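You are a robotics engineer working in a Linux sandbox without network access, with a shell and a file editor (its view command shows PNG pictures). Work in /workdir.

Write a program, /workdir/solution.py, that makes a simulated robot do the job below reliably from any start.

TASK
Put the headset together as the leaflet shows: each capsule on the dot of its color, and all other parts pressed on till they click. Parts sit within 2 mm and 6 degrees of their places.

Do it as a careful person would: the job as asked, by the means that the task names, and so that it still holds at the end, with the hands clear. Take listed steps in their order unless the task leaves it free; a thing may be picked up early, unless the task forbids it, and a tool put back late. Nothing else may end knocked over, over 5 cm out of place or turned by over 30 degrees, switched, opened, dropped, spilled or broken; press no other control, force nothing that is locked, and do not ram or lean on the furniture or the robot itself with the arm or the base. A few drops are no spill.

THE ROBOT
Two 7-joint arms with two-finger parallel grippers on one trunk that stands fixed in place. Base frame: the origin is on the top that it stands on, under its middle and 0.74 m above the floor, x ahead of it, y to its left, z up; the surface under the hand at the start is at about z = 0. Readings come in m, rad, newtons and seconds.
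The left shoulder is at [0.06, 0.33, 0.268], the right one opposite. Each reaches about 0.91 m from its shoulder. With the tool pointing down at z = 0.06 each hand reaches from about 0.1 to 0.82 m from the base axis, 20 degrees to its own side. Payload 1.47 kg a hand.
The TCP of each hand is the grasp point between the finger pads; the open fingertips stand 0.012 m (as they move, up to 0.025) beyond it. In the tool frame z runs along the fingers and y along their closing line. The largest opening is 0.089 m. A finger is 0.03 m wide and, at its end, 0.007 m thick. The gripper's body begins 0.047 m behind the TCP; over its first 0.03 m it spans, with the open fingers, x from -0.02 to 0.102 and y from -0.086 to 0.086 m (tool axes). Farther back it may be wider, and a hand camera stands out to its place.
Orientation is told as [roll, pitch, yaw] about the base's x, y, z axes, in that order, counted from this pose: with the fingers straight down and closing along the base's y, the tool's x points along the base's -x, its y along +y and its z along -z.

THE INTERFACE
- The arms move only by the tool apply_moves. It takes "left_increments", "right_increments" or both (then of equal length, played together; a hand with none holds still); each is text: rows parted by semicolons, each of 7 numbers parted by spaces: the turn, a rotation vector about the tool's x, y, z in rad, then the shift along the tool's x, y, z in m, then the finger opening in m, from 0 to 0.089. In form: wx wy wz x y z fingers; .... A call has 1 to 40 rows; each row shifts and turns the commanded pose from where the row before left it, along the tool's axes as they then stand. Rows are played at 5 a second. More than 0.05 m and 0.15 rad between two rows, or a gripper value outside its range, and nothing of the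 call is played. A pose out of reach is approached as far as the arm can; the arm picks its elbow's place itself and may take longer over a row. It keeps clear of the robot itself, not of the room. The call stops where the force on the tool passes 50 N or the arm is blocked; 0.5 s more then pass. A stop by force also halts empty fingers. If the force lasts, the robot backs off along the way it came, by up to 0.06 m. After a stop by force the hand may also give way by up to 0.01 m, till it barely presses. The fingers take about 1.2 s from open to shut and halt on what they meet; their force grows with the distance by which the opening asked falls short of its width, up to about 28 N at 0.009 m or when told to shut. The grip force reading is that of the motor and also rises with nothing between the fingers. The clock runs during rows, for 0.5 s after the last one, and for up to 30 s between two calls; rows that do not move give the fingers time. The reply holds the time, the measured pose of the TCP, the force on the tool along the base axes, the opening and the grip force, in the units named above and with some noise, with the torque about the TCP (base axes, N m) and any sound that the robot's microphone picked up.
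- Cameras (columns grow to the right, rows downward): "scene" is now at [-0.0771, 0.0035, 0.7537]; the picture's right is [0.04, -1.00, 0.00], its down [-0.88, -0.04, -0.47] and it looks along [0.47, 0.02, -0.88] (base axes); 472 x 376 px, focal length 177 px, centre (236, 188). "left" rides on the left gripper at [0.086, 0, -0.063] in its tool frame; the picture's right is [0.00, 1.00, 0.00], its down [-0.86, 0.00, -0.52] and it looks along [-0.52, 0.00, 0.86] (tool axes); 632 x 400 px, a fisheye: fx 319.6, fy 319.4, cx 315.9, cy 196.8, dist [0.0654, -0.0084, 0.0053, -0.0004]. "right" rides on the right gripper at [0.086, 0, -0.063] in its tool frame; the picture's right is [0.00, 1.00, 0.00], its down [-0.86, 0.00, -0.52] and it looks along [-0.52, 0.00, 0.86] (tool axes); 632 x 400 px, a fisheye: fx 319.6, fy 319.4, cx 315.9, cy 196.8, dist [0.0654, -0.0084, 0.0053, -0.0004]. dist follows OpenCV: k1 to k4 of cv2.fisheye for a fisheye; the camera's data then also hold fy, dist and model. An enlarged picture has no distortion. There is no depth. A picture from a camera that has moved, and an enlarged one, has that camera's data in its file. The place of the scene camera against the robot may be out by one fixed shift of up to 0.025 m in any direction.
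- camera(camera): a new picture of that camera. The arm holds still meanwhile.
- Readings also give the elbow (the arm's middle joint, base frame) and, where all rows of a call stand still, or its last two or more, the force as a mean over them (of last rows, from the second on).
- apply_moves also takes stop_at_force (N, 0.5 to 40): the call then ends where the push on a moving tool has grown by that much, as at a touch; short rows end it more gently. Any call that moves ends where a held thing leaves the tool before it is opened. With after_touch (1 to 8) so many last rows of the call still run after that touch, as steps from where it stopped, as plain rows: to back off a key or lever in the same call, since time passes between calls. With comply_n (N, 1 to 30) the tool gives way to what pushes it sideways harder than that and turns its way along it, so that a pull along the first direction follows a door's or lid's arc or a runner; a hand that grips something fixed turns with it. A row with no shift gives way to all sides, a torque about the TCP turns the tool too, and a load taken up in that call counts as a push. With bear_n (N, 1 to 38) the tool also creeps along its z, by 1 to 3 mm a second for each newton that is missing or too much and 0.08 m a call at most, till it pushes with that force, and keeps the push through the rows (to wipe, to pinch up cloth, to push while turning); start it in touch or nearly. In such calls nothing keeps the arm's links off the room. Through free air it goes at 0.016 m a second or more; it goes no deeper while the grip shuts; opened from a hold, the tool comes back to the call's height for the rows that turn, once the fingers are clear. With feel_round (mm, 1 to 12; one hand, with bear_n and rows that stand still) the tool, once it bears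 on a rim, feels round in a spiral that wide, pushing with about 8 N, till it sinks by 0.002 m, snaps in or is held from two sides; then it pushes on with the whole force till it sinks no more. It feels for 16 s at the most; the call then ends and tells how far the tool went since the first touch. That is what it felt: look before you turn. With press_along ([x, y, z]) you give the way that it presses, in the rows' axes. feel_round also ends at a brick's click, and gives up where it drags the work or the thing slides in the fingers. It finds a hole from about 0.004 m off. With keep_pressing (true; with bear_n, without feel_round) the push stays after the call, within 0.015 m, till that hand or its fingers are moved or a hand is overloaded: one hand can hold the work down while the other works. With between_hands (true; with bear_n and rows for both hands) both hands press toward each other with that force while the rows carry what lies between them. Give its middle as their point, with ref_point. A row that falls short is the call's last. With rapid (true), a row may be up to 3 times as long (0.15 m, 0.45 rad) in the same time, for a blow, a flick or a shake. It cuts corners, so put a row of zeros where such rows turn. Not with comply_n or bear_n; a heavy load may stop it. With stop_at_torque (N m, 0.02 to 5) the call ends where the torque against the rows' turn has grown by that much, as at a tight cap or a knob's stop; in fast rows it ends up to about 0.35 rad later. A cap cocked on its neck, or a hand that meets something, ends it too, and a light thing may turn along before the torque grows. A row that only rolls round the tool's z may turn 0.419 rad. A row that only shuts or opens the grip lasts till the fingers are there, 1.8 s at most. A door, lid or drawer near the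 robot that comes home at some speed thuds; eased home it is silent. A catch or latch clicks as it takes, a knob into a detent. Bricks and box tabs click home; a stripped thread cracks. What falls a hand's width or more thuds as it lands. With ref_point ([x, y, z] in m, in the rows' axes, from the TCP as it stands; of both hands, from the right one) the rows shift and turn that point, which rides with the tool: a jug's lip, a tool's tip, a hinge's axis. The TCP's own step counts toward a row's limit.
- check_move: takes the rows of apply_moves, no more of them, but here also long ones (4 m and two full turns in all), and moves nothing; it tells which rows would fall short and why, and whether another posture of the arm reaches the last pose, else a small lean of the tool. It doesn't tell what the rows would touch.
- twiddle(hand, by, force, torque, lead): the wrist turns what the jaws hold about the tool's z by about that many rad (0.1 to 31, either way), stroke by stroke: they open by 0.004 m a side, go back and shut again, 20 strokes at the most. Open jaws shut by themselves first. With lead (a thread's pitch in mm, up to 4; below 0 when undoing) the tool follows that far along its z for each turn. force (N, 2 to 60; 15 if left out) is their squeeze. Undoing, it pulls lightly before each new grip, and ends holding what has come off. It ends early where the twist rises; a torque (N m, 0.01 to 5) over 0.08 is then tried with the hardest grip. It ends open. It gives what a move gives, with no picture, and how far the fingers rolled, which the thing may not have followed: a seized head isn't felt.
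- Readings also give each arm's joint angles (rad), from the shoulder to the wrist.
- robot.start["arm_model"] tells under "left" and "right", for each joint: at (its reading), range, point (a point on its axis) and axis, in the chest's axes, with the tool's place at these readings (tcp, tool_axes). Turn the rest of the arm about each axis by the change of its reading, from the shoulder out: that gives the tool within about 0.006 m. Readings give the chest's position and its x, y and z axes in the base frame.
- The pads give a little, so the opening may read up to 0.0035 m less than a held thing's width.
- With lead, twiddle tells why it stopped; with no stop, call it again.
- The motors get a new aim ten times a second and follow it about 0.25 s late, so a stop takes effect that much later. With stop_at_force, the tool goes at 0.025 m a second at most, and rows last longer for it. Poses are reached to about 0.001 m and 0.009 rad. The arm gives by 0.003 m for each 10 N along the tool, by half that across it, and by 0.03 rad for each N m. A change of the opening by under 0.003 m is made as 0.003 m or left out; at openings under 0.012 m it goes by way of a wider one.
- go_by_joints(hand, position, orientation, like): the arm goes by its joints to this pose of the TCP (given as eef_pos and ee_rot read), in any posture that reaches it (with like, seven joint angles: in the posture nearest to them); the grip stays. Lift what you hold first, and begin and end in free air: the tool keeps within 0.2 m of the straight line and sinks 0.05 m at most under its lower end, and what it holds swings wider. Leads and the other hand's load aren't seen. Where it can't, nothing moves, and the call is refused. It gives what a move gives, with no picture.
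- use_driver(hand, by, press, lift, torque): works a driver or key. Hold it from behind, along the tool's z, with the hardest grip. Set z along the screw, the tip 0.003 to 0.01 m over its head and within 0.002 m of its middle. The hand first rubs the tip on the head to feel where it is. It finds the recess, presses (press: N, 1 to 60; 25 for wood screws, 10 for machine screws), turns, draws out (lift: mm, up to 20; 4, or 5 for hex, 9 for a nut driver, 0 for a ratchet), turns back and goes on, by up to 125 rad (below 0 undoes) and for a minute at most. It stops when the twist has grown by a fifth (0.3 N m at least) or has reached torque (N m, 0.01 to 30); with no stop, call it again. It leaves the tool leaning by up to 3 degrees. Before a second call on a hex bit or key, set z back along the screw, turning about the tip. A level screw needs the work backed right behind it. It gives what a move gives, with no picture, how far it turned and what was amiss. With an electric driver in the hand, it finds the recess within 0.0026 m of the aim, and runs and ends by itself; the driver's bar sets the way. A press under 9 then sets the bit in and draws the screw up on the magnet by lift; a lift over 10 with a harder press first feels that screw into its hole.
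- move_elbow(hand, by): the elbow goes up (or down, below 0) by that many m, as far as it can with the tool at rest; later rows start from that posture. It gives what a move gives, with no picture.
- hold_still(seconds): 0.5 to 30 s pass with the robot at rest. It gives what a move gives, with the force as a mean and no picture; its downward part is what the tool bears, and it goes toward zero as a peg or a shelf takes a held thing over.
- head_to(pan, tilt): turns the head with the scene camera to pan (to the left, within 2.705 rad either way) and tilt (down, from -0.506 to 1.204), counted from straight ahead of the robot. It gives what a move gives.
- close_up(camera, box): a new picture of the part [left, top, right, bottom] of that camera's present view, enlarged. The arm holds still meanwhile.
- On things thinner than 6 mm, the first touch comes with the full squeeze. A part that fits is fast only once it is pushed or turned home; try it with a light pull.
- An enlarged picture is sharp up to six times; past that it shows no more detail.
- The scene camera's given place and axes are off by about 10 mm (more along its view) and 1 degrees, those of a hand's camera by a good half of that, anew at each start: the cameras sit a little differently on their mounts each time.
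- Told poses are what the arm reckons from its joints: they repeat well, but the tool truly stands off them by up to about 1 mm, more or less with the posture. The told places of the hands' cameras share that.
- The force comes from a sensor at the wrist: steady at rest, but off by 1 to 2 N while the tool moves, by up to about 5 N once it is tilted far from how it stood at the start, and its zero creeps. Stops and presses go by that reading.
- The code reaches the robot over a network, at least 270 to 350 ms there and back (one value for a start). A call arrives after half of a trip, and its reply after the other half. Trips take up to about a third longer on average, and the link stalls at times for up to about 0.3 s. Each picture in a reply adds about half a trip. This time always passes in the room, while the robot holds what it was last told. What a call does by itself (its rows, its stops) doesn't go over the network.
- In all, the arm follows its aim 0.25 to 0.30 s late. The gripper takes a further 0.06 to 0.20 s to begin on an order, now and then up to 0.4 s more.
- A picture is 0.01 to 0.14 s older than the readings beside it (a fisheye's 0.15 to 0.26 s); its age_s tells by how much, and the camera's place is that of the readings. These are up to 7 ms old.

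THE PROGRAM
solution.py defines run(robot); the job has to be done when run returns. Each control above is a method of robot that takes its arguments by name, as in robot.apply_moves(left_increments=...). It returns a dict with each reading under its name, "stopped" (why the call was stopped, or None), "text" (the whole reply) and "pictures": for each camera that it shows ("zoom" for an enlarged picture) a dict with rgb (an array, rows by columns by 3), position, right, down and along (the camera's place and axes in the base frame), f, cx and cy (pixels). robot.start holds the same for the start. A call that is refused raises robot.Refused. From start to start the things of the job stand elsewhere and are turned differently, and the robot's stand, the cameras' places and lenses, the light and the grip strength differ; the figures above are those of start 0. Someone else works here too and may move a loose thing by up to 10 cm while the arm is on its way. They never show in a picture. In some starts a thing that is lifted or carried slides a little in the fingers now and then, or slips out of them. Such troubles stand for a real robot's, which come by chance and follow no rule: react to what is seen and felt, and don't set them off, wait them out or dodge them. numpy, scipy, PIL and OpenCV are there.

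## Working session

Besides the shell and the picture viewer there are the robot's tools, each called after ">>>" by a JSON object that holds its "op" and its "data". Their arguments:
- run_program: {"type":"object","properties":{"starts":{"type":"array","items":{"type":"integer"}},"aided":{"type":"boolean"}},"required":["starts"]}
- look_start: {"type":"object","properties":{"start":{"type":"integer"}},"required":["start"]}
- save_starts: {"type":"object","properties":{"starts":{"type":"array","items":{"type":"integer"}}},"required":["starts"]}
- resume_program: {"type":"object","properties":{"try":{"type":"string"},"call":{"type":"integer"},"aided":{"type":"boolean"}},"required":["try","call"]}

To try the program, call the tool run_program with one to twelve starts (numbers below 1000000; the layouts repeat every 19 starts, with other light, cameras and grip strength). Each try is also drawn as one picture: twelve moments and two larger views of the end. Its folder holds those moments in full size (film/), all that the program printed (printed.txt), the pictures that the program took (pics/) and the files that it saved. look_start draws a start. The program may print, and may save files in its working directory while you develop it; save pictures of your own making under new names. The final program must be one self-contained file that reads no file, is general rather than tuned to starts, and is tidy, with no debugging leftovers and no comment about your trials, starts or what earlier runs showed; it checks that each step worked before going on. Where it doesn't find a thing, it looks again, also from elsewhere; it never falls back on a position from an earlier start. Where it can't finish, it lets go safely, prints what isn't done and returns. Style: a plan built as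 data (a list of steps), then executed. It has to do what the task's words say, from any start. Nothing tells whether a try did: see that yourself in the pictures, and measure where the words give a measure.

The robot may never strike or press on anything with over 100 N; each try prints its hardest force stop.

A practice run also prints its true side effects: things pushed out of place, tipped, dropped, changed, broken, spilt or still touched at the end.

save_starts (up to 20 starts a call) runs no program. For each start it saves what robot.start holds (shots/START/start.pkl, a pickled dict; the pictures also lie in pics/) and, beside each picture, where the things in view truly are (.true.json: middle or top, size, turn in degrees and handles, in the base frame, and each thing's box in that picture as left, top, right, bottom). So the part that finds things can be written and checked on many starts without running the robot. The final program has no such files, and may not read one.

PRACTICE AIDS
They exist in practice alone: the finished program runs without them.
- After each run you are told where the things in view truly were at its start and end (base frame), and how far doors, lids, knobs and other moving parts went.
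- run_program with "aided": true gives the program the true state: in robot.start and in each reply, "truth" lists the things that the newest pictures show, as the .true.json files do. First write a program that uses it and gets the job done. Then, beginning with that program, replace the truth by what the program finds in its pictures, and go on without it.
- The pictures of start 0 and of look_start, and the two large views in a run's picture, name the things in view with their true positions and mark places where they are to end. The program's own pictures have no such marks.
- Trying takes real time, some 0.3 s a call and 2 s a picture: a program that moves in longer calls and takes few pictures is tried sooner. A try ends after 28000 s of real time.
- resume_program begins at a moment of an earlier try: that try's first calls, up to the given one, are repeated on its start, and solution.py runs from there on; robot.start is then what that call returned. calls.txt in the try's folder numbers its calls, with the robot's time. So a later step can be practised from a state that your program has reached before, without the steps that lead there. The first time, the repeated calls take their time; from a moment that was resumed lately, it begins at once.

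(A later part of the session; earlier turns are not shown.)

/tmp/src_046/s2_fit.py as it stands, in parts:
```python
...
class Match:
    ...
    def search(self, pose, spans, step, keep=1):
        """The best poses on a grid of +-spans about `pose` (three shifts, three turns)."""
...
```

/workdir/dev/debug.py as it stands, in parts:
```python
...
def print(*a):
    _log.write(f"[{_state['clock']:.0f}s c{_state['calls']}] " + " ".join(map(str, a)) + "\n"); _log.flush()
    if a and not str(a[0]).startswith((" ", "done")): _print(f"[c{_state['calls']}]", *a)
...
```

View /workdir/runs/047_start303/film.png

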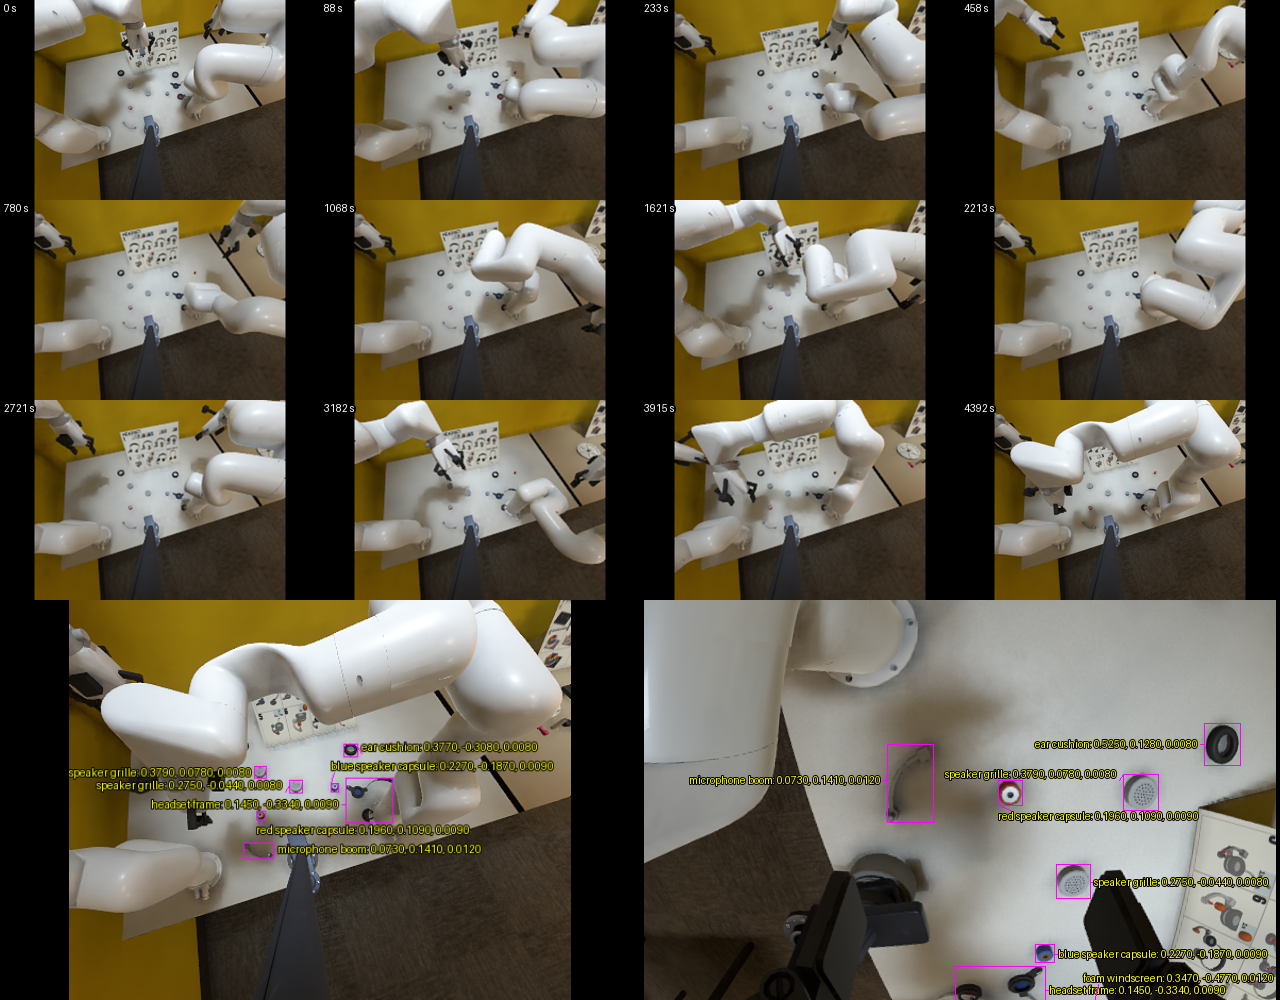

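View /workdir/runs/047_start304/film.png

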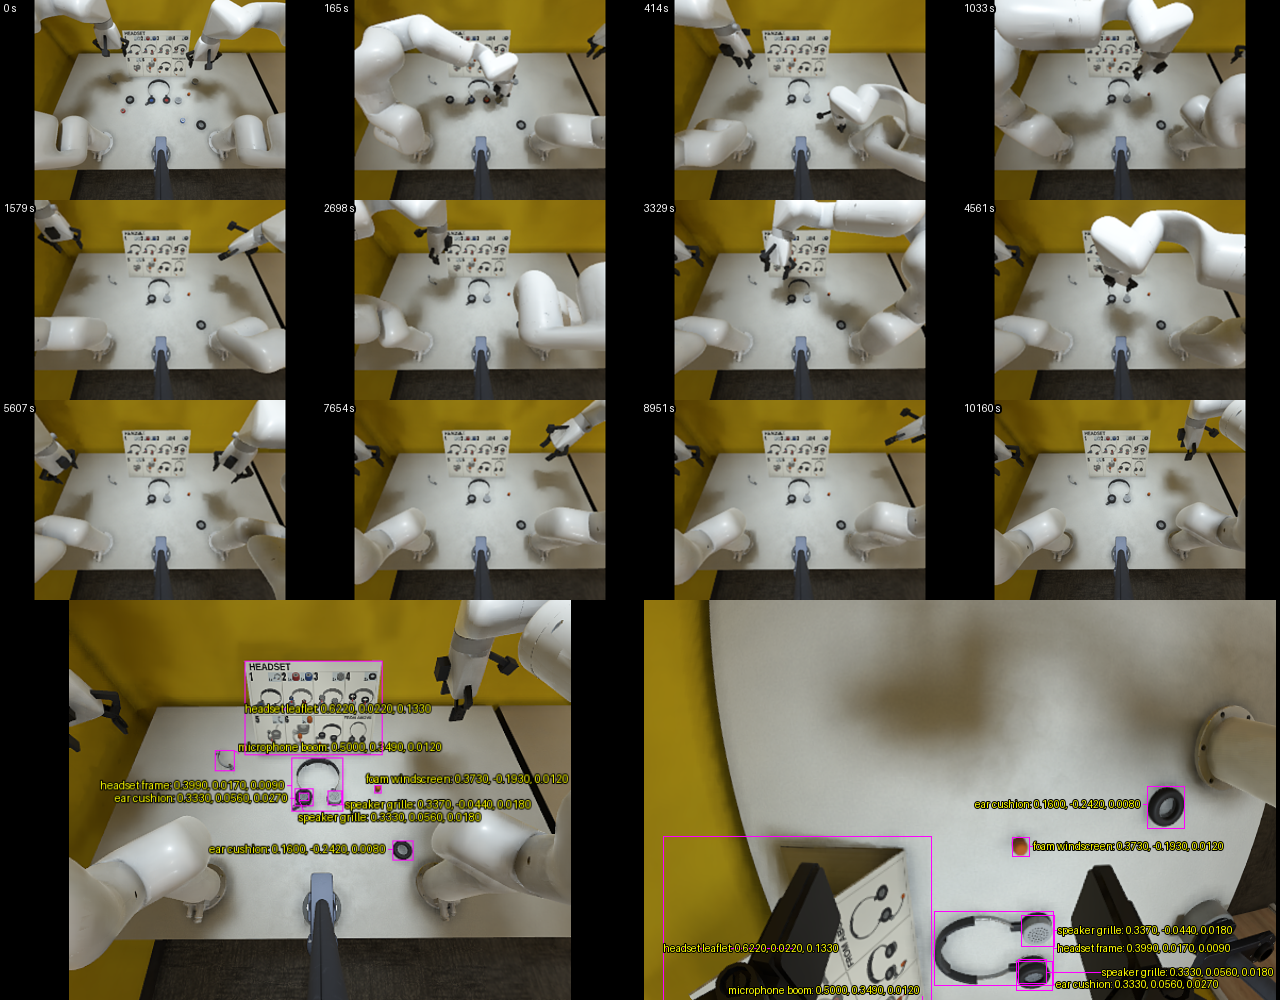

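```bash
cd /workdir; head -5 runs/047_start304/calls.txt | cut -c1-250; grep -n "close_up" runs/047_start304/calls.txt | head -60 | cut -c1-120; cat dev/sl.py; cat runs/047_start304/pics/003_zoom.json; cat src/s4_hand.py
```

```text
1 1.6 s apply_moves
2 2.6 s apply_moves
3 2.9 s close_up
4 5.8 s apply_moves
5 6.8 s apply_moves
3:3 2.9 s close_up
6:6 7.2 s close_up
12:12 20.6 s close_up
19:19 37.7 s close_up
23:23 45.0 s close_up
29:29 54.4 s close_up
34:34 62.6 s close_up
45:45 80.0 s close_up
57:57 98.1 s close_up
71:71 118.0 s close_up
76:76 125.9 s close_up
87:87 143.4 s close_up
99:99 161.5 s close_up
105:105 168.4 s close_up
110:110 176.5 s close_up
116:116 184.6 s close_up
128:128 202.7 s close_up
137:137 222.3 s close_up
142:142 230.5 s close_up
155:155 249.2 s close_up
167:167 267.9 s close_up
183:183 296.7 s close_up
188:188 305.4 s close_up
194:194 313.1 s close_up
201:201 325.7 s close_up
209:209 335.2 s close_up
218:218 354.3 s close_up
227:227 367.3 s close_up
232:232 395.0 s close_up
238:238 403.0 s close_up
244:244 421.2 s close_up
249:249 448.9 s close_up
256:256 458.1 s close_up
261:261 473.1 s close_up
270:270 501.7 s close_up
287:287 544.6 s close_up
305:305 588.0 s close_up
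313:313 598.1 s close_up
320:320 615.4 s close_up
326:326 637.3 s close_up
333:333 646.3 s close_up
338:338 661.1 s close_up
348:348 689.4 s close_up
364:364 727.4 s close_up
374:374 754.2 s close_up
380:380 775.5 s close_up
385:385 795.3 s close_up
390:390 802.6 s close_up
395:395 818.2 s close_up
400:400 841.0 s close_up
405:405 847.9 s close_up
410:410 863.1 s close_up
415:415 882.0 s close_up
422:422 906.6 s close_up
427:427 913.7 s close_up
432:432 928.7 s close_up
437:437 949.4 s close_up
446:446 976.9 s close_up
451:451 984.2 s close_up
457:457 999.8 s close_up
import json,cv2,numpy as np,glob,pickle,time,itertools
def load(path):
    j=json.load(open(path+'.json'))
    for k in('position','right','down','along','dist'):
        if k in j:j[k]=np.array(j[k])
    j['rgb']=cv2.imread(path+'.png')[:,:,::-1].copy()
    return j
_src=''.join(open(f).read() for f in sorted(glob.glob('/workdir/src/s*.py')))
open('/tmp/_cat.py','w').write(_src)
exec(compile(_src,'/tmp/_cat.py','exec'),globals())
exec(open('/workdir/dev/dbg.py').read(),globals())
def data(s):
    log=json.load(open(f'/workdir/runs/020_start{s}/log.json'))
    pics=sorted(glob.glob(f'/workdir/runs/020_start{s}/pics/*zoom.png'))[1:]
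    return [(l,load(p[:-4])) for l,p in zip(log,pics)]
from layouts import layout
{"position": [0.3775, 0.2343, 0.3398], "right": [-0.0006, 1.0, 0.0002], "down": [0.856, 0.0005, 0.5169], "along": [0.5169, 0.0005, -0.856], "f": 516.7, "cx": 315.6, "cy": 220.6, "age_s": 0.238}# ----------------------------------------------------------------------------
# A hand. Its pose is level when the fingers point down: z up, x away from its camera.
# ----------------------------------------------------------------------------

TOOL_AXES = np.diag([-1.0, 1.0, -1.0])
WIDEST = 89.0
WIDE_BOX, FINGER_BOX = [126, 0, 506, 380], [156, 80, 476, 400]
WRIST = UP * 270
SIDEWAYS = Pose(R=turn([np.pi / 2, 0, 0]))
# A finger's layers (pad, plate, rib, link): half width, height over the tip, corner radius, depths.
FINGER = [(14.57, 1.14, 2.59, 0, 1.93), (15.85, 0, 3.47, 1.93, 6.96), (7.85, 9.2, 3.36, 6.96, 13.9),
          (12, 41, 1, 7, 17), (12, 50, 1, 17, 23), (12, 55, 1, 23, 29), (12, 59, 1, 29, 70)]


class Setback(Exception):
    """Something did not go as planned."""


def fingertips(opening):
    """How far below the grasp point the fingertips are at this opening."""
    return float(np.interp(opening, [0, 16, 28, 47, 57, 70, 89],
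                           [24.4, 25.4, 25.1, 23.3, 21.7, 18.8, 12.3]))


def fingers_shape(opening, margin=0.0):
    """Both fingers, to be placed by SIDEWAYS; only the outline of their ends counts as edges."""
    shape, tip = Shape(), -fingertips(opening)
    for side, (half, bottom, radius, near, far) in itertools.product((-1, 1), FINGER):
        shape.prism(rounded(half + margin, tip + bottom - margin, tip + 75, radius),
                    *sorted(side * (opening / 2 + np.array([near - margin, far + margin]))), 1.0)
    shape.edges = shape.edges[shape.edges[:, 1] < tip + 28]
    shape.edges[:, 12] = 0
    return shape


def hand_points(opening):
    """Points that fill out the fingers, their links, the gripper's body and the wrist."""
    tip, half = -fingertips(opening), opening / 2
    blocks = [((-16, -8, 0, 8, 16), (half, half + 7), (tip + 1, tip + 10, tip + 36)),
              ((-8, 0, 8), (half + 14,), (tip + 9, tip + 36)),
              ((-16, 16), (half + 35,), (tip + 45,)),
              ((-102, -60, -20, 20), (0, 43, 86), (47, 77)),
              ((-110, -30, 55), (0, 65), (120, 200, 280))]
    points = np.array([p for block in blocks for p in itertools.product(*block)], float)
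    return np.vstack([points, points * [1, -1, 1]])


class Hand:
    def __init__(self, robot, side):
        self.robot, self.side, self.reply = robot, side, robot.start
        self.asked = self.opening
        self.lens = robot.start["pictures"][side]
        self.first_pose = self.pose
        self.camera = self.pose.inverse() * told_place(self.lens)
        model = robot.start["arm_model"][side]
        self.base = np.array([*model["point"][0][:2], 0]) * 1000
        self.wrist_sense = np.sign(model["axis"][6][2])
        self.clicks, self.shunned = 0, []
        self.load = self.grip = None

    def reading(self, name):
        return np.array(self.reply[f"{self.side}_{name}"], float)

    @property
    def pose(self):
        return Pose(self.reading("eef_pos") * 1000,
                    Rotation.from_euler("xyz", self.reading("ee_rot")).as_matrix())

    @property
    def opening(self):
        return float(self.reading("width")) * 1000

    def bearing(self, point):
        return math.atan2(point[1] - self.base[1], point[0] - self.base[0])

    def twist(self, pose):
        """How far the wrist is wound; at 0, its middle, the camera faces the arm's base."""
        return wrap(pose.yaw - self.bearing(pose.p) - np.pi)

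    def reach(self, pose):
        """How far out from the arm's base the wrist stands."""
        return math.hypot(*(pose(WRIST) - self.base)[:2])

    def slack(self, pose):
        """How far the wrist could still come in before the arm is folded up."""
        reach = self.reach(pose)
        return min(reach - 170, math.hypot(reach - 76, pose(WRIST)[2] - 291) - 134)

    def strain(self, pose):
        """How awkward a pose is for the arm: 0 at its easiest, infinite beyond its range."""
        reach, twist = self.reach(pose), self.twist(pose)
        if not 174 < reach < 780 or abs(twist) > 2.85:
            return np.inf
        folded = (max(0, 250 - reach) / 45) ** 2 + 8 * (reach < 212)
        return folded + (max(0, reach - 520) / 120) ** 2 + (twist / 2.2) ** 2 + self.misgivings(pose)

    def misgivings(self, pose):
        """Grows with each setback at a pose like this one."""
        return sum(math.exp(-np.sum(((failed(WRIST) - pose(WRIST)) / [60, 60, 200]) ** 2))
                   * (1.5 + 2 * math.exp(-np.sum((failed.R - pose.R) ** 2))) for failed in self.shunned)

    def setback(self, pose, why):
        self.shunned.append(pose)
        return Setback(why)

    def elbows(self, pose):
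        """About where the elbow stands: at its highest, and swung out as far as the arm may choose to."""
        wrist = pose(WRIST)
        out, up = self.reach(pose) - 76, wrist[2] - 268
        span = math.hypot(out, up)
        slope = math.atan2(up, out) + math.acos(np.clip((span ** 2 + 298 ** 2 - 351 ** 2)
                                                        / (2 * 298 * span), -1, 1))
        ahead = 298 * math.cos(slope)
        aside = 70 + max(-0.9 * ahead, 0.3 * ahead)
        return Pose.level(self.base, self.bearing(wrist))([(ahead, y, 0) for y in (0, aside, -aside)])

    def detour(self, pose):
        """How far the hand has to go, its turn included."""
        here = self.pose
        return np.linalg.norm(pose.p - here.p) + 150 * abs(self.twist(pose) - self.twist(here))

    def polar(self, bearing, radius, height, twist=0.0, lean=0.0):
        return Pose.leaning(self.base + radius * radial(bearing) + UP * height,
                            bearing + np.pi + twist, lean)

    def arcs(self, start, goal):
        """Lists of poses by which to go: straight, or round the arm's base, far out or close in."""
        ends = np.array([(self.bearing(pose.p), self.twist(pose)) for pose in (start, goal)])
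        bends = np.linspace(*ends, 3 + int(np.ptp(ends[:, 0]) / 0.5))[1:-1]
        return [[], *([self.polar(bearing, radius, 0, twist * share) for bearing, twist in bends]
                      for radius in (330, 250, 195) for share in (1, 0))]

    def route(self, goals, stride=40, swivel=0.135):
        """Row poses through the goals, turning the way that keeps the wrist within its range."""
        at, poses = self.pose, []
        joint = self.reading("joint angles")[6] * self.wrist_sense
        wound = joint + wrap(self.twist(at) - joint)
        for goal in goals:
            swing = wrap(self.bearing(goal.p) - self.bearing(at.p))
            spin = wrap(goal.yaw - at.yaw)
            if abs(wound + spin - swing) > max(np.pi, abs(wound) + 0.2):
                spin = self.twist(goal) - wound + swing
            wound += spin - swing
            lean, new_lean = (Rotation.from_matrix(turn(-UP * pose.yaw) @ pose.R).as_rotvec()
                              for pose in (at, goal))
            count = math.ceil(max(1, np.linalg.norm(goal.p - at.p) / stride,
                                  math.hypot(spin, np.linalg.norm(new_lean - lean)) / swivel))
            for share in np.arange(1, count + 1) / count:
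                poses.append(Pose(at.p + share * (goal.p - at.p), turn(UP * (at.yaw + share * spin))
                                  @ turn(lean + share * (new_lean - lean))))
            at = goal
        return poses

    def rows(self, poses, at, opening):
        rows = []
        for pose in poses:
            step = at.inverse() * pose
            numbers = [*TOOL_AXES @ Rotation.from_matrix(step.R).as_rotvec(),
                       *TOOL_AXES @ step.p / 1000, opening / 1000]
            rows.append(" ".join(f"{n:.6f}" for n in numbers))
            at = pose
        return {f"{self.side}_increments": "; ".join(rows)}

    def can_follow(self, goals):
        poses = self.route(goals, 150, 0.5)
        try:
            reply = self.robot.check_move(**self.rows(poses, self.pose, self.asked))
        except self.robot.Refused:
            return False
        return "every row is in reach" in reply["text"]

    def take_in(self, reply):
        self.reply = reply
        if any(word in str(reply.get("heard")) for word in ("snap", "click")):
            self.clicks += 1
            if self.load:
                self.load.clicked = True
        if self.load and "left the tool" in str(reply["stopped"]):
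            self.check_load()

    def play(self, poses, **options):
        """Plays the rows, and tells why they were stopped, if they were."""
        at = self.pose
        for i in range(0, len(poses), 40):
            self.take_in(self.robot.apply_moves(**self.rows(poses[i:i + 40], at, self.asked), **options))
            if self.reply["stopped"]:
                return self.reply["stopped"]
            at = poses[i:i + 40][-1]
        return None

    @property
    def load_pose(self):
        return self.pose * self.grip.place.inverse()

    def check_load(self):
        """A soft thing that merely gives in the fingers is also told as having left them."""
        thing, least = self.load, max(0.3, 0.65 * self.grip.quality)
        if not thing.soft or thing.squeezed(self.grip, self.opening).measure(
                self.look(), self.load_pose, 2).quality < least:
            self.load = None
            thing.lose(self.load_pose)
            raise Setback(f"the {thing.kind.name} has left the fingers")

    def gets_to(self, goal, stride, rest=2):
        """Moves straight through free air, and backs off from a touch; tells whether it arrived."""
        for _ in range(4):
            start = self.pose
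            stopped = self.play(self.route([goal], stride) + [goal] * rest)
            if np.linalg.norm(self.reading("ft_force")) > 12:
                self.play(self.route([start], 10)[:4])
                return False
            miss = goal.inverse() * self.pose
            if not stopped and np.linalg.norm(miss.p) < 4 and miss.angle < 0.05:
                return True
            if "left the tool" not in str(stopped) and (stopped or np.allclose(self.pose.p, start.p, atol=2)):
                break
        return False

    def move(self, goal, stride=40, rest=2, bound_for=None):
        if not self.gets_to(goal, stride, rest):
            raise self.setback(bound_for or goal, f"the {self.side} hand did not get through")

    def raise_elbow(self):
        """Left to itself, the elbow drifts ever farther out to one side."""
        if math.dist(self.reading("elbow")[:2] * 1000, self.elbows(self.pose)[0, :2]) > 70:
            self.take_in(self.robot.move_elbow(hand=self.side, by=0.2))

    def follow(self, path):
        for goal in path:
            last = goal is path[-1]
            if last or self.detour(goal) > 4:
                self.raise_elbow()
                self.move(goal, 25 if self.load else 40, 2 * last, path[-1])

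    def rise(self, by):
        """Goes straight up or, where the arm is folded too far for that, up and outward."""
        height, outward = self.pose.p[2] + by, radial(self.bearing(self.pose.p))
        if not any(self.gets_to(self.pose.shifted((height - self.pose.p[2]) * (UP + slant * outward)), 12)
                   for slant in (0, 0.5, 1, -0.5)):
            raise Setback(f"the {self.side} hand cannot rise")

    def set_fingers(self, opening):
        self.asked = min(opening, WIDEST)
        for _ in range(3):
            if not self.play([self.pose]):
                return

    def sink(self, height, force, stride=1.5):
        """Goes slowly straight down to a height; tells whether a touch of this force came first."""
        for _ in range(3):
            goal = self.pose.at_height(height)
            stopped = self.play(self.route([goal], stride), stop_at_force=force)
            if "left the tool" not in str(stopped):
                break
        if not stopped and self.pose.p[2] > height + 4:
            raise self.setback(goal, f"the {self.side} hand does not reach down there")
        return bool(stopped)

    def gets_down_to(self, height, force, stride=1.5):
        """Sinks on past a first touch, which may be no more than the sensor's unrest."""
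        return any(not self.sink(height, force, stride) or self.pose.p[2] < height + 1.5 for _ in range(2))

    def descend(self, goal):
        """Goes over the goal, and feels its way down to it."""
        self.move(goal.at_height(self.pose.p[2]))
        if not self.gets_down_to(goal.p[2], 5, stride=4):
            raise self.setback(goal, f"the {self.side} hand has met something")

    def line_up(self, goal):
        """Comes down to the goal and evens out what is left, in the arm's whole millimetres."""
        self.descend(goal.shifted(UP * 4))
        self.move(goal)
        for _ in range(2):
            miss = (goal.p - self.pose.p) * [1, 1, 0]
            if abs(miss).max() > 0.6:
                self.move(self.pose.shifted(np.round(miss) * (abs(miss) > 0.6)))

    def look(self, box=WIDE_BOX):
        zoom = self.robot.close_up(camera=self.side, box=box)["pictures"]["zoom"]
        fingers = fingers_shape(self.opening, 0.8), self.pose * SIDEWAYS
        return View(zoom, self.pose * self.camera, [fingers])

    def calibrate(self):
        """Finds the camera's true place on the hand from the outline of the fingers."""
        for opening in (40, 52, 25):
            self.set_fingers(opening)
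            self.set_fingers(opening)
            view = self.look(FINGER_BOX)
            view.place, view.blockers = self.camera, []
            fit = Match((view, fingers_shape(self.opening)), axes=self.camera.R).locate(
                SIDEWAYS, [20, 20, 28, 0, 0, 0], [10, 10, 15, 0.012, 0.012, 0.012], step=1, tries=6)
            if fit.quality > 0.6:
                self.camera = SIDEWAYS * fit.pose.inverse() * self.camera
                return
            self.move(Pose.level(self.pose.p, self.pose.yaw - 0.2 * np.sign(self.twist(self.pose))))
        raise Setback(f"the {self.side} camera does not show its fingers")
```

```bash
cd /workdir; cat src/s6_bench.py src/s5_room.py; cat src/s2_fit.py
```

```text
# ----------------------------------------------------------------------------
# Finding a way for a hand
# ----------------------------------------------------------------------------

HOVER = 45.0
LEANS = (-0.52, -0.26, 0, 0.35, 0.7, 1.0)
# `place` is the hand's pose in the thing's axes; `quality` is that of the fit that measured it.
Grip = namedtuple("Grip", "hold place lean quality", defaults=(0, 0))


class Way(namedtuple("Way", "cost hand grip pose")):
    """A hand and its grip on a thing that is at `pose` (spun, if it is round)."""

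    @property
    def goal(self):
        return self.pose * self.grip.place


def grips(holds, leans=(0,)):
    """The grips in these holds. A leaning finger grips with the lower corner of its end."""
    return [Grip(hold, Pose.leaning(hold.at + UP * 4.4 * math.sin(-lean), yaw, lean)
                 * Pose([8 * (lean < 0), 0, fingertips(hold.width)]), lean)
            for hold in holds for yaw in hold.yaws for lean in leans]


def rescue_grips(thing, pose):
    """The grips on a thing that lies askew, with what each costs; the fingers close level."""
    for hold, spin in itertools.product(thing.kind.holds[1:], thing.spins):
        waist = pose([*hold.at[:2], thing.own_posts[0, 3] / 2])
        for across in (pose * spin).R @ radial(np.add(hold.yaws, np.pi / 2))[..., None]:
            if abs(across[2, 0]) > (0.35 if thing.kind.lever else 0.14):
                continue
            for lean, aside, depth in itertools.product(LEANS, (-11, -5, 0, 5, 11), (8, 3.5, -2)):
                goal = (Pose.leaning(waist, math.atan2(-across[0, 0], across[1, 0]), lean)
                        * Pose([aside, 0, fingertips(hold.width) - depth]))
                place = pose.inverse() * goal
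                left = righting_lean(place) - np.clip(righting_lean(place), LEANS[0], LEANS[-1])
                yield Grip(hold, place), ([abs(aside), 8 - depth, abs(lean), abs(across[2, 0]), abs(left)]
                                          @ np.array([0.1, 0.3, 1.5, 6, 8]))


def righting_lean(place):
    """How the hand has to lean for a thing in this grip to stand upright."""
    return math.atan2(-place.R[2, 0], place.R[2, 2])


def righted(thing, grip):
    """The grip as it counts for standing a thing on the table, as nearly upright as the hand can."""
    yaw = math.atan2(-grip.place.R[0, 1], grip.place.R[1, 1])
    hand = Pose.leaning((0, 0, 0), yaw, np.clip(righting_lean(grip.place), LEANS[0], LEANS[-1]))
    held = hand * grip.place.inverse()
    lowest = min(thing.lowest(held), hand(hand_points(grip.hold.width))[:, 2].min() - 1)
    return grip._replace(place=hand.shifted(-held.at_height(lowest).p))


def cheapest(ways):
    return min([way.cost for way in ways], default=np.inf)


def shortfall(gap, wanted):
    return np.maximum(0, 1 - gap / wanted) ** 2


class Bench:
    """The hands, the room, and the things on the table."""

    def __init__(self, robot):
        self.hands = [Hand(robot, side) for side in ("left", "right")]
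        self.things, self.frame, self.room = [], None, None
        self.chance = np.random.default_rng(0)

    def loose(self):
        """The things that lie on the table by themselves, as far as is known."""
        taken = [*self.frame.parts.values(), *(hand.load for hand in self.hands)]
        return [thing for thing in self.things if thing not in taken]

    def posts(self, *but):
        return np.vstack([NO_POSTS, *(thing.posts() for thing in self.loose()
                                      if thing.found and thing not in but)])

    def cost(self, hand, pose, opening, posts):
        """How awkward and how tight it is for the hand to stand at a pose; infinite if it can't."""
        cost = hand.strain(pose)
        if cost == np.inf:
            return cost
        points = pose(hand_points(opening))
        posts = posts[(posts[:, 3] > points[:, 2].min() - 1.5)
                      & (np.linalg.norm(posts[:, :2] - pose.p[:2], axis=1) < 170)]
        things = post_gap(points[points[:, 2] < 60], posts).min(initial=100)
        leaflet, walls, robot, elbow = self.room.gaps(hand, pose, points)
        if things < 2 or min(leaflet, walls, points[:, 2].min()) < 0 or robot < -30:
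            return np.inf
        return cost + shortfall(np.array([things, leaflet, robot, elbow]), [12, 25, 40, 30]) @ [3, 2, 2, 2]

    def ways(self, hand, grip, thing, pose, posts, slack=14):
        """The ways for a hand to have a thing at a pose in this grip."""
        poses = [pose * spin for spin in thing.spins]
        ways = [Way(self.cost(hand, pose * grip.place, grip.hold.width + slack, posts)
                    + grip.hold.risk - 3 * grip.lean, hand, grip, pose) for pose in poses]
        return [way for way in ways if way.cost < np.inf]

    def rescues(self, thing, pose):
        posts, choice = self.posts(thing), list(rescue_grips(thing, pose))
        ways = [Way(cost + self.cost(hand, pose * grip.place, grip.hold.width + 14, posts), hand, grip, pose)
                for hand in self.hands for grip, cost in choice]
        return [way for way in ways if way.cost < np.inf]

    def paths(self, hand, goal):
        """Lists of poses that lead the hand through free air to the goal, from the best on."""
        start, posts = hand.pose, self.posts()
        body = hand_points(max(hand.opening, hand.asked))
        if hand.load:
            body = np.vstack([body, hand.grip.place.inverse()(hand.load.rim())])

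        def gaps(poses):
            points = np.array([pose(body) for pose in poses])
            return np.c_[post_gap(points[:, body[:, 2] < 60], posts).min(1),
                         [self.room.gaps(hand, *pair) for pair in zip(poses, points)],
                         [hand.slack(pose) for pose in poses]]

        least = np.minimum(gaps([start, goal]).min(0) - 2, [4, 4, 0, -35, -np.inf, 0])
        rated, floor = [], max(start.p[2], goal.p[2])
        firsts = [Pose.level(start.p, start.yaw), start][start.tilt < 0.3:]
        for arc, first in itertools.product(hand.arcs(start, goal), firsts):
            options = []
            for height in (floor, *(height for height in (floor + 25, 200, 340) if height > floor)):
                goals = [*(pose.at_height(height) for pose in (first, *arc, goal)), goal]
                along = gaps(hand.route(goals, 25, 0.25))
                if (along >= least).all():
                    tightness = shortfall(along, [14, 30, 20, 40, 30, 50]).sum()
                    options.append((len(along) / 15 + tightness, goals))
            rated += sorted(options, key=lambda option: option[0])[:1]
        return [goals for _, goals in sorted(rated, key=lambda option: option[0])]

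    def make_room(self, hand, goals):
        """Has the other hand rest where it is well clear of this one's way."""
        other, = (each for each in self.hands if each is not hand)
        swept = np.array([np.linspace(hand.base, pose.p, 8)[2:, :2]
                          for pose in (hand.pose, *hand.route(goals, 80, 9))]).reshape(-1, 2)

        def gap(rest):
            return segment_gap(swept, (other.base + rest.p)[:2] / 2, rest.p[:2]).min()

        if gap(other.pose) > 290:
            return
        rests = [other.polar(bearing, radius, 330) for bearing in np.radians(np.arange(-120, 121, 15))
                 for radius in (300, 400)]
        rests = [rest for rest in rests if self.cost(other, rest, WIDEST, self.posts()) < 0.5]
        rests.sort(key=lambda rest: 0.1 * np.linalg.norm(rest.p - other.pose.p) - min(gap(rest), 400))
        for rest in rests[:8]:
            if gap(rest) < gap(other.pose) + 20:
                return
            for path in self.paths(other, rest)[:3]:
                if other.can_follow(path):
                    other.follow(path)
                    return

    def travel(self, hand, goal, then=()):
        """Takes the hand to the goal, if it gets there and could go on from there; tells whether."""
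        hand.raise_elbow()
        for path in self.paths(hand, goal)[:4]:
            self.make_room(hand, [*path, *then])
            if hand.can_follow([*path, *then]):
                hand.follow(path)
                return True
        return False

    def approach(self, ways, ahead=0):
        """Takes a hand to hover by the best of the ways that it can reach, and returns that way."""
        for _ in range(5 * bool(ways)):
            way = min(ways, key=lambda way: way.cost + way.hand.misgivings(way.goal)
                      + way.hand.detour(way.goal) / 600)
            hover = way.goal.shifted(UP * HOVER + ahead * radial(way.goal.yaw))
            if self.travel(way.hand, hover, [way.goal]):
                return way
            way.hand.shunned.append(way.goal)
        raise Setback("no hand gets there")

    def free_places(self, thing, near):
        """Poses at which the thing would lie free on the table, from the nearest on."""
        on_table = np.vstack([self.room.feet, *(each.posts()[:, :2] for each in self.things if each.found)])
        table = cv2.convexHull(on_table.astype(np.float32))[:, 0]
        others = self.posts(thing)
        if thing is not self.frame:
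            others = np.vstack([others, Thing(BOOM, self.frame.pose * Pose([*PEG, 0])).posts()])
        moves = np.array(list(itertools.product(
            *[np.arange(-10, 11) * 40] * 2, np.arange(-5, 7) * np.pi / 6 if thing.kind.lever else [0])))
        for x, y, yaw in moves[np.argsort(np.linalg.norm(moves * [1, 1, thing.kind.lever], axis=1))]:
            pose = Pose.level([near.p[0] + x, near.p[1] + y, 0], near.yaw + yaw)
            posts = thing.posts(pose)
            if (footprint_gap(posts, others) > 22 and in_polygon(table, *posts[:, :2].T).all()
                    and self.room.clearance(posts) > 25):
                yield pose


# ----------------------------------------------------------------------------
# What stands in the way: the walls, the leaflet on its stand, and the robot's own columns
# ----------------------------------------------------------------------------

LEAFLET_SLOPE = math.radians(60)


def leaflet_shape():
    """The sheet's border and the lines between its panels, from the middle of its foot."""
    sheet, shape = Pose(R=turn([LEAFLET_SLOPE, 0, 0])), Shape()
    lines = [[(x, 0, 0), (x, 306 if abs(x) > 200 else 277, 0)] for x in (-210, -101, 0, 101, 210)]
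    lines += [[(-210, y, 0), (210, y, 0)] for y in (9, 143, 277, 306)]
    for line in lines:
        shape.line(*sheet(line), sheet.R[:, 2], sheet.R[:, 2], gap=8)
    return shape


def find_leaflet(head_view, hand_views):
    shape = leaflet_shape()
    rough = Match(*((view, shape) for view in (head_view, *hand_views)), lever=200)
    fine = Match(*((view, shape) for view in hand_views), lever=200)

    def support(pose):
        """How many of its edges the pictures bear out, each camera being allowed its own error."""
        fits = [Match((view, shape), lever=200).locate(
            pose, [error] * 3 + [0, 0, 0.03], [10] * 3 + [0.02] * 3, step=5, tries=1)
            for view, error in zip((head_view, *hand_views), (35, 15, 15))]
        return sum((fit.quality - 0.2) * fit.count for fit in fits)

    guesses = rough.search(Pose.level([470, 0, 0], -np.pi / 2), [340, 560, 0, 0, 0, 1.4], 16, keep=12)
    return max((fine.locate(guess, [16, 16, 0, 0, 0, 0.08], [10, 10, 0, 0, 0, 0.05], step=5, tries=1).pose
                for guess in guesses), key=support)


def find_walls(view, sight_gap):
    """The lines (outward normal, distance) where the pale table meets strongly coloured walls."""
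    low, high = view.image.min(2), view.image.max(2)
    painted = ((low < 0.3 * high) & (high > 30)).astype(np.uint8)
    spots = view.on_table(np.dstack(np.meshgrid(*map(np.arange, view.size))))
    bare = in_sight(view.place.p, spots, lambda points: sight_gap(points) - 25, 300)
    pale = ((low > 0.4 * high) & (high > 60) & bare).astype(np.uint8)
    distances, along = np.arange(200, 1200, 10.0), np.arange(-1200, 1200, 15.0)
    normals = radial(np.radians(np.arange(360)))
    support = []
    for normal in normals:
        cells = distances[:, None, None] * normal + along[:, None] * np.cross(UP, normal)
        pixels = view.project(cells).astype(np.float32)
        before, beyond = (cv2.remap(mask, pixels, None, cv2.INTER_NEAREST) for mask in (pale, painted))
        support.append(sum((before[4 - k:-4 - k or None] & beyond[4 + k:len(beyond) - 4 + k]).sum(1)
                           for k in (1, 2, 4)) * 5)
    lengths, at = np.max(support, axis=1), distances[4 + np.argmax(support, axis=1)]
    first = np.argmax(lengths + np.roll(lengths, 90))
    return [(normals[i], at[i]) for i in (first, first - 90) if lengths[i] > 100]


class Room:
    def __init__(self, head_picture, hands, hand_views):
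        head_view = View(head_picture, told_place(head_picture))
        self.leaflet = find_leaflet(head_view, hand_views)
        self.walls = find_walls(head_view, self.leaflet_gap)
        self.columns = [(0, 0, 52, 800), *((*hand.base[:2], radius, top) for hand in hands
                                           for radius, top in ((64, 12), (48, 200), (75, 330)))]
        self.feet = np.vstack([np.array(self.columns)[:, :2],
                               self.leaflet([(-210, 0, 0), (210, 0, 0)])[:, :2]])

    def wall_gap(self, points):
        gaps = [distance - 45 - points @ normal for normal, distance in self.walls]
        return np.min([np.full(points.shape[:-1], 1000.0), *gaps], axis=0)

    def leaflet_gap(self, points):
        x, y, z = np.moveaxis(self.leaflet.inverse()(points), -1, 0)
        in_front = z * math.cos(LEAFLET_SLOPE) - y * math.sin(LEAFLET_SLOPE)
        return np.max([abs(x) - 210, in_front, y - 195, z - 267], axis=0) - 6

    def column_gap(self, points):
        return post_gap(points, self.columns)

    def sight_gap(self, points):
        return np.minimum(self.leaflet_gap(points), self.column_gap(points))

    def clearance(self, posts):
        """How far a thing's posts stand from all of it."""
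        feet = posts[:, :3] * [1, 1, 0]
        return np.min(np.minimum(self.sight_gap(feet), self.wall_gap(feet) + 45) - posts[:, 2])

    def gaps(self, hand, pose, points):
        """The room that a hand's points and its arm leave to the leaflet, the walls and the robot,
        and that which is left to the walls if the elbow swings out."""
        wrist, elbow = pose(WRIST)[:2], self.wall_gap(hand.elbows(pose))
        mast = segment_gap(np.zeros(2), hand.base[:2], wrist) - 70
        shoulder = np.linalg.norm(wrist - hand.base[:2] * [1, -1]) - 210
        return (self.leaflet_gap(points).min(), min(self.wall_gap(points).min(), elbow[0] - 60),
                min(self.column_gap(points).min(), mast, shoulder), elbow.min() - 90)


# ----------------------------------------------------------------------------
# Pictures, and fitting a shape's edges to them
# ----------------------------------------------------------------------------

def told_place(picture):
    axes = np.column_stack([picture["right"], picture["down"], picture["along"]])
    return Pose(np.array(picture["position"]) * 1000, Rotation.from_matrix(axes).as_matrix())


def straightened(picture, f=230, size=(800, 520)):
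    """A fisheye picture as a pinhole camera would have taken it."""
    def matrix(focal, cx, cy):
        return np.array([[focal, 0, cx], [0, focal, cy], [0, 0, 1.0]])
    cx, cy = size[0] / 2, size[1] / 2
    maps = cv2.fisheye.initUndistortRectifyMap(
        matrix(picture["f"], picture["cx"], picture["cy"]), np.array(picture["dist"]),
        np.eye(3), matrix(f, cx, cy), size, cv2.CV_32FC1)
    rgb = cv2.remap(picture["rgb"], *maps, cv2.INTER_LINEAR)
    return dict(picture, rgb=rgb, f=f, cx=cx, cy=cy)


def doubled(directions):
    """Unit directions at twice their angle, so that opposite ones come out alike."""
    x, y = directions.T.astype(np.float32)
    return np.c_[x * x - y * y, 2 * x * y]


def sample(image, pixels):
    return cv2.remap(image, pixels.astype(np.float32), None, cv2.INTER_CUBIC,
                     borderMode=cv2.BORDER_REPLICATE)


def in_sight(eye, spots, gap, height):
    """Whether the lines from spots on the table to the eye stay clear of solids so high."""
    shares = np.linspace(0, min(1, height / eye[2]), 4 if height < 50 else 10)
    return np.all([gap(spots + share * (eye - spots)) > 3 for share in shares], axis=0)


class View:
    """An undistorted picture, the camera's place, and the placed shapes that block its sight.

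    What is fitted to it also has to fit its `companions`, which show the same from elsewhere.
    """

    def __init__(self, picture, place, blockers=()):
        self.place, self.blockers, self.companions = place, list(blockers), []
        self.shows_table = np.ones(picture["rgb"].shape[:2], np.float32)
        self.f, self.centre = picture["f"], np.array([picture["cx"], picture["cy"]])
        self.image = cv2.GaussianBlur(picture["rgb"].astype(np.float32), (0, 0), 1.0)
        self.size = np.array(self.image.shape[1::-1])
        gradient = sum(way * cv2.Sobel(self.image, cv2.CV_32F, dx, 1 - dx) / 8
                       for way, dx in ((1, 1), (1j, 0)))
        power = (abs(gradient) ** 2).sum(2)
        level = cv2.GaussianBlur(self.image.mean(2), (0, 0), 3) + 10
        self.grain = math.sqrt(np.percentile(power, 35))
        # The edge direction as a doubled angle, with a length that saturates with contrast.
        field = (gradient ** 2).sum(2) / (power + (0.012 * level) ** 2 + (2 * self.grain) ** 2)
        self._fields = {0: np.dstack([field.real, field.imag]).astype(np.float32)}

    def project(self, points):
        q = (points - self.place.p) @ self.place.R
        return q[..., :2] / np.maximum(q[..., 2:], 1) * self.f + self.centre

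    def within(self, pixels, margin=3):
        return ((pixels > margin) & (pixels < self.size - 1 - margin)).all(-1)

    def scale(self, point):
        """Pixels per millimetre at a point."""
        return self.f / np.linalg.norm(point - self.place.p)

    def field(self, blur):
        level = max(0, round(2 * math.log2(max(blur, 1e-3))))
        if level not in self._fields:
            self._fields[level] = cv2.GaussianBlur(self._fields[0], (0, 0), 2 ** (level / 2))
        return self._fields[level]

    def colour(self, points):
        pixels = np.clip(self.project(points).round().astype(int), 0, self.size - 1)
        return np.median(self.image[pixels[:, 1], pixels[:, 0]], axis=0)

    def on_table(self, pixels):
        """The points of the table's plane that the pixels show."""
        flat = (pixels - self.centre) / self.f
        rays = np.concatenate([flat, np.ones_like(flat[..., :1])], -1) @ self.place.R.T
        return self.place.p + rays * self.place.p[2] / np.maximum(-rays[..., 2:], 1e-3)

    def blank(self, gap, height):
        """Drops the edges wherever the line of sight meets a solid that `gap` tells of.

        Returns the mask of what is left.
        """
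        pixels = np.dstack(np.meshgrid(*(np.arange(2, n, 4) for n in self.size)))
        free = in_sight(self.place.p, self.on_table(pixels), gap, height).astype(np.float32)
        free = cv2.resize(free, tuple(self.size.tolist()))
        self._fields = {0: self._fields[0] * free[..., None]}
        return free

    def shades(self):
        """The picture's colours as shares of the well-lit table's."""
        pixels = self.image[::4, ::4].reshape(-1, 3)
        pale = pixels[pixels.min(1) >= min(0.4, np.max(pixels.min(1) / pixels.max(1))) * pixels.max(1)]
        return self.image / np.median(pale[pale.sum(1) >= np.median(pale.sum(1))], axis=0)

    def sifted(self, things, mask=1):
        """A copy with just the sharp edges within the mask that these things do not account for."""
        rest, free = copy.copy(self), np.ones(self.image.shape[:2], np.float32) * mask
        for thing in things:
            pixels, normals = self.trace(*self.outline(thing.shape, thing.pose, 6000), thing.pose)
            if len(pixels):
                offsets, clear = self.nearest_edges(pixels, normals, 2.5)
                pixels = (pixels + normals * offsets[:, None])[self.within(pixels) & (clear > 0.4)]
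            for x, y in pixels.round().astype(int).tolist():
                cv2.circle(free, (x, y), 2, 0, -1)
        rest._fields = {0: (self.field(0) - self.field(8)) * free[..., None]}
        rest.companions = [view.sifted(things) for view in self.companions]
        return rest

    def unblocked(self, points):
        x, y = np.clip(self.project(points).round().astype(int), 0, self.size - 1).T
        free = self.shows_table[y, x] > 0.9
        for blocker, place in self.blockers:
            local, eye = place.inverse()(points), place.inverse()(self.place.p)
            beyond = np.linalg.norm(local - eye, axis=1) - np.linalg.norm(eye)
            free &= ~blocker.hides(local, eye, np.maximum(beyond[:, None] + np.arange(-90, 90, 2.5), 0))
        return free

    def outline(self, shape, pose, most=2000):
        """The shape's edges that nothing known hides: points and tangents, in its own axes."""
        points, tangents = shape.seen_from(pose.inverse()(self.place.p), most)
        free = self.unblocked(pose(points))
        return points[free], tangents[free]

    def trace(self, points, tangents, pose):
        """Edge points in the picture, with the edges' unit normals."""
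        pixels = self.project(pose(points))
        along = unit(self.project(pose(points + 0.1 * tangents)) - pixels)
        return pixels, along[:, ::-1] * [-1, 1]

    def agreement(self, points, tangents, pose, shifts, blur):
        """How well the picture's edges follow an outline, at each shift of its pose."""
        if len(points) < 12:
            return np.zeros(len(shifts))
        _, normals = self.trace(points, tangents, pose)
        q = ((pose(points) - self.place.p) @ self.place.R).astype(np.float32)
        q = q + (shifts @ self.place.R).astype(np.float32)[:, None]
        pixels = q[..., :2] * (self.f / np.maximum(q[..., 2:], 1)) + self.centre.astype(np.float32)
        field = self.field(blur * self.scale(pose.p))
        values = np.concatenate([cv2.remap(field, pixels[i:i + 30000], None, cv2.INTER_LINEAR)
                                 for i in range(0, len(shifts), 30000)])
        return values.reshape(len(shifts), -1) @ doubled(normals).ravel() / len(points)

    def nearest_edges(self, pixels, normals, reach):
        """How far along each normal the likeliest edge lies, and how clear it is (0 to 1)."""
        offsets = np.arange(-reach - 1, reach + 1.01, 0.5)
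        across = pixels[:, None] + normals[:, None] * offsets[:, None]
        profile = sum(sample(self.image, across + t * normals[:, None, ::-1] * [1, -1])
                      for t in (-2, 0, 2)) / 3
        slope = np.linalg.norm(profile[:, 2:] - profile[:, :-2], axis=2)
        before, at, after = slope[:, :-2], slope[:, 1:-1], slope[:, 2:]
        clear = (sample(self.field(0), across[:, 2:-2]) * doubled(normals)[:, None]).sum(2)
        clear = np.clip(clear, 0, 1) * ((at > before) & (at >= after))
        offsets = offsets[2:-2]
        best = (np.arange(len(pixels)), (clear * np.exp(-2 * (offsets / reach) ** 2)).argmax(1))
        bend = np.minimum((before - 2 * at + after)[best], -1e-6)
        between = np.clip(0.25 * (before - after)[best] / bend, -0.5, 0.5)
        return offsets[best[1]] + between, clear[best]

    def misses(self, shape, pose, axes, reach):
        """For each edge point in view: how the six pose values move it, its miss, its clarity."""
        points, tangents = self.outline(shape, pose)
        pixels, normals = self.trace(points, tangents, pose)
        inside = self.within(pixels)
        if not inside.any():
            return np.zeros((0, 8))
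        points, pixels, normals = points[inside], pixels[inside], normals[inside]
        slopes = [((self.project(pose.nudged(1e-4 * e, axes)(points)) - pixels) * normals).sum(1)
                  / 1e-4 for e in np.eye(6)]
        return np.column_stack([*slopes, *self.nearest_edges(pixels, normals, reach)])


Fit = namedtuple("Fit", "pose quality count")


class Match:
    """Finds the one pose of shapes that are each seen in a view of their own.

    Shifts and turns are counted in `axes`; by `lever` a turn is weighed against a shift.
    """

    def __init__(self, *sights, lever=20.0, axes=np.eye(3)):
        self.sights, self.lever, self.axes = sights, lever, axes

    def scores(self, pose, shifts, blur):
        """The likeliest of the shifts, and how well the pictures agree with each."""
        outlines = [(view, *view.outline(shape, pose, 300)) for view, shape in self.sights]
        for most in (48, 300)[len(shifts) < 600:]:
            scores = sum(view.agreement(thinned(points, most), thinned(tangents, most), pose,
                                        shifts, blur) for view, points, tangents in outlines)
            best = np.argsort(-scores)[:600]
            shifts, scores = shifts[best], scores[best]
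        return shifts, scores

    def search(self, pose, spans, step, keep=1):
        """The best poses on a grid of +-spans about `pose` (three shifts, three turns)."""
        pitches = [step] * 3 + [step / self.lever] * 3
        ticks = [np.arange(-round(span / pitch), round(span / pitch) + 1) * pitch
                 for span, pitch in zip(spans, pitches)]
        grid = np.array(list(itertools.product(*ticks[:3]))) @ self.axes.T
        found = []
        for rotvec in itertools.product(*ticks[3:]):
            turned = pose.nudged(np.r_[0, 0, 0, rotvec], self.axes)
            shifts, scores = self.scores(turned, grid, 0.55 * step)
            for _ in range(keep):
                best = scores.argmax()
                found.append((scores[best], turned.shifted(shifts[best])))
                scores[np.linalg.norm(shifts - shifts[best], axis=1) < 2.5 * step] = -1
        return [pose for _, pose in sorted(found, key=lambda item: -item[0])[:keep]]

    def refine(self, pose, freedom, reaches=(8, 5, 3, 2.5)):
        """Draws the pose onto the pictures' edges; `freedom` says how far each of the six may go.

        The quality is the share of the edges in view that the pictures bear out.
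        """
        freedom = np.maximum(freedom, 1e-6)
        total = np.zeros(6)
        for reach in reaches:
            rows = np.vstack([view.misses(shape, pose, self.axes, reach)
                              for view, shape in self.sights])
            if len(rows) < 12:
                return Fit(pose, 0.0, 0)
            slopes, offsets, clear = rows[:, :6], rows[:, 6], rows[:, 7]
            step = np.zeros(6)
            for _ in range(6):
                weight = clear / (1 + ((offsets - slopes @ step) / (0.35 * reach)) ** 2) ** 2 / 4
                step = np.linalg.solve(
                    slopes.T @ (slopes * weight[:, None]) + np.diag(freedom ** -2),
                    slopes.T @ (weight * offsets) - total / freedom ** 2)
            pose, total = pose.nudged(step, self.axes), total + step
        miss = (offsets - slopes @ step) / (0.4 + 0.5 * len(self.sights))
        return Fit(pose, float(np.mean(clear * np.exp(-0.5 * miss ** 2))), len(rows))

    def locate(self, guess, spans, freedom, step=2.0, tries=3):
        """Searches about a guess, from coarse to fine, and returns the best fit."""
        fits = []
        loose = np.array(spans) > 0
        for pose in self.search(guess, spans, step, tries):
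            fine = step
            while fine * max(view.scale(pose.p) for view, _ in self.sights) > 5:
                fine /= 2
                pose, = self.search(pose, loose * np.repeat([3 * fine, 2 * fine / self.lever], 3), fine)
            fits.append(self.refine(pose, freedom))
        return max(fits, key=lambda fit: fit.quality * min(fit.count, 200))
```

```bash
cd /workdir; cat > /tmp/m.py <<'E'
import sys,cv2,numpy as np,glob,re
run=sys.argv[1]; a,b=int(sys.argv[2]),int(sys.argv[3]); cols=int(sys.argv[4]); sc=float(sys.argv[5])
fs=sorted(glob.glob(f'runs/{run}/pics/*_zoom.png'),key=lambda f:int(re.search(r'/(\d+)_zoom',f)[1]))
ims=[]
for f in fs:
    n=int(re.search(r'/(\d+)_zoom',f)[1])
    if a<=n<=b:
        im=cv2.resize(cv2.imread(f),(int(640*sc),int(640*sc)),interpolation=cv2.INTER_AREA); cv2.putText(im,str(n),(3,16),0,0.6,(0,0,255),2); ims.append(im)
while len(ims)%cols: ims.append(ims[0]*0)
cv2.imwrite(sys.argv[6],np.vstack([np.hstack(ims[i:i+cols]) for i in range(0,len(ims),cols)]))
E
python /tmp/m.py 047_start304 201 405 6 0.36 /tmp/a.png; python /tmp/m.py 047_start303 10 330 7 0.32 /tmp/b.png; python -c "
import cv2;print(cv2.imread('runs/047_start304/pics/201_zoom.png').shape)"
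```

```text
[ WARN:0@0.005] global loadsave.cpp:275 findDecoder imread_('runs/047_start304/pics/201_zoom.png'): can't open/read file: check file path/integrity
Traceback (most recent call last):
  File "<string>", line 2, in <module>
    import cv2;print(cv2.imread('runs/047_start304/pics/201_zoom.png').shape)
                     ^^^^^^^^^^^^^^^^^^^^^^^^^^^^^^^^^^^^^^^^^^^^^^^^^^^^^^^
AttributeError: 'NoneType' object has no attribute 'shape'
```

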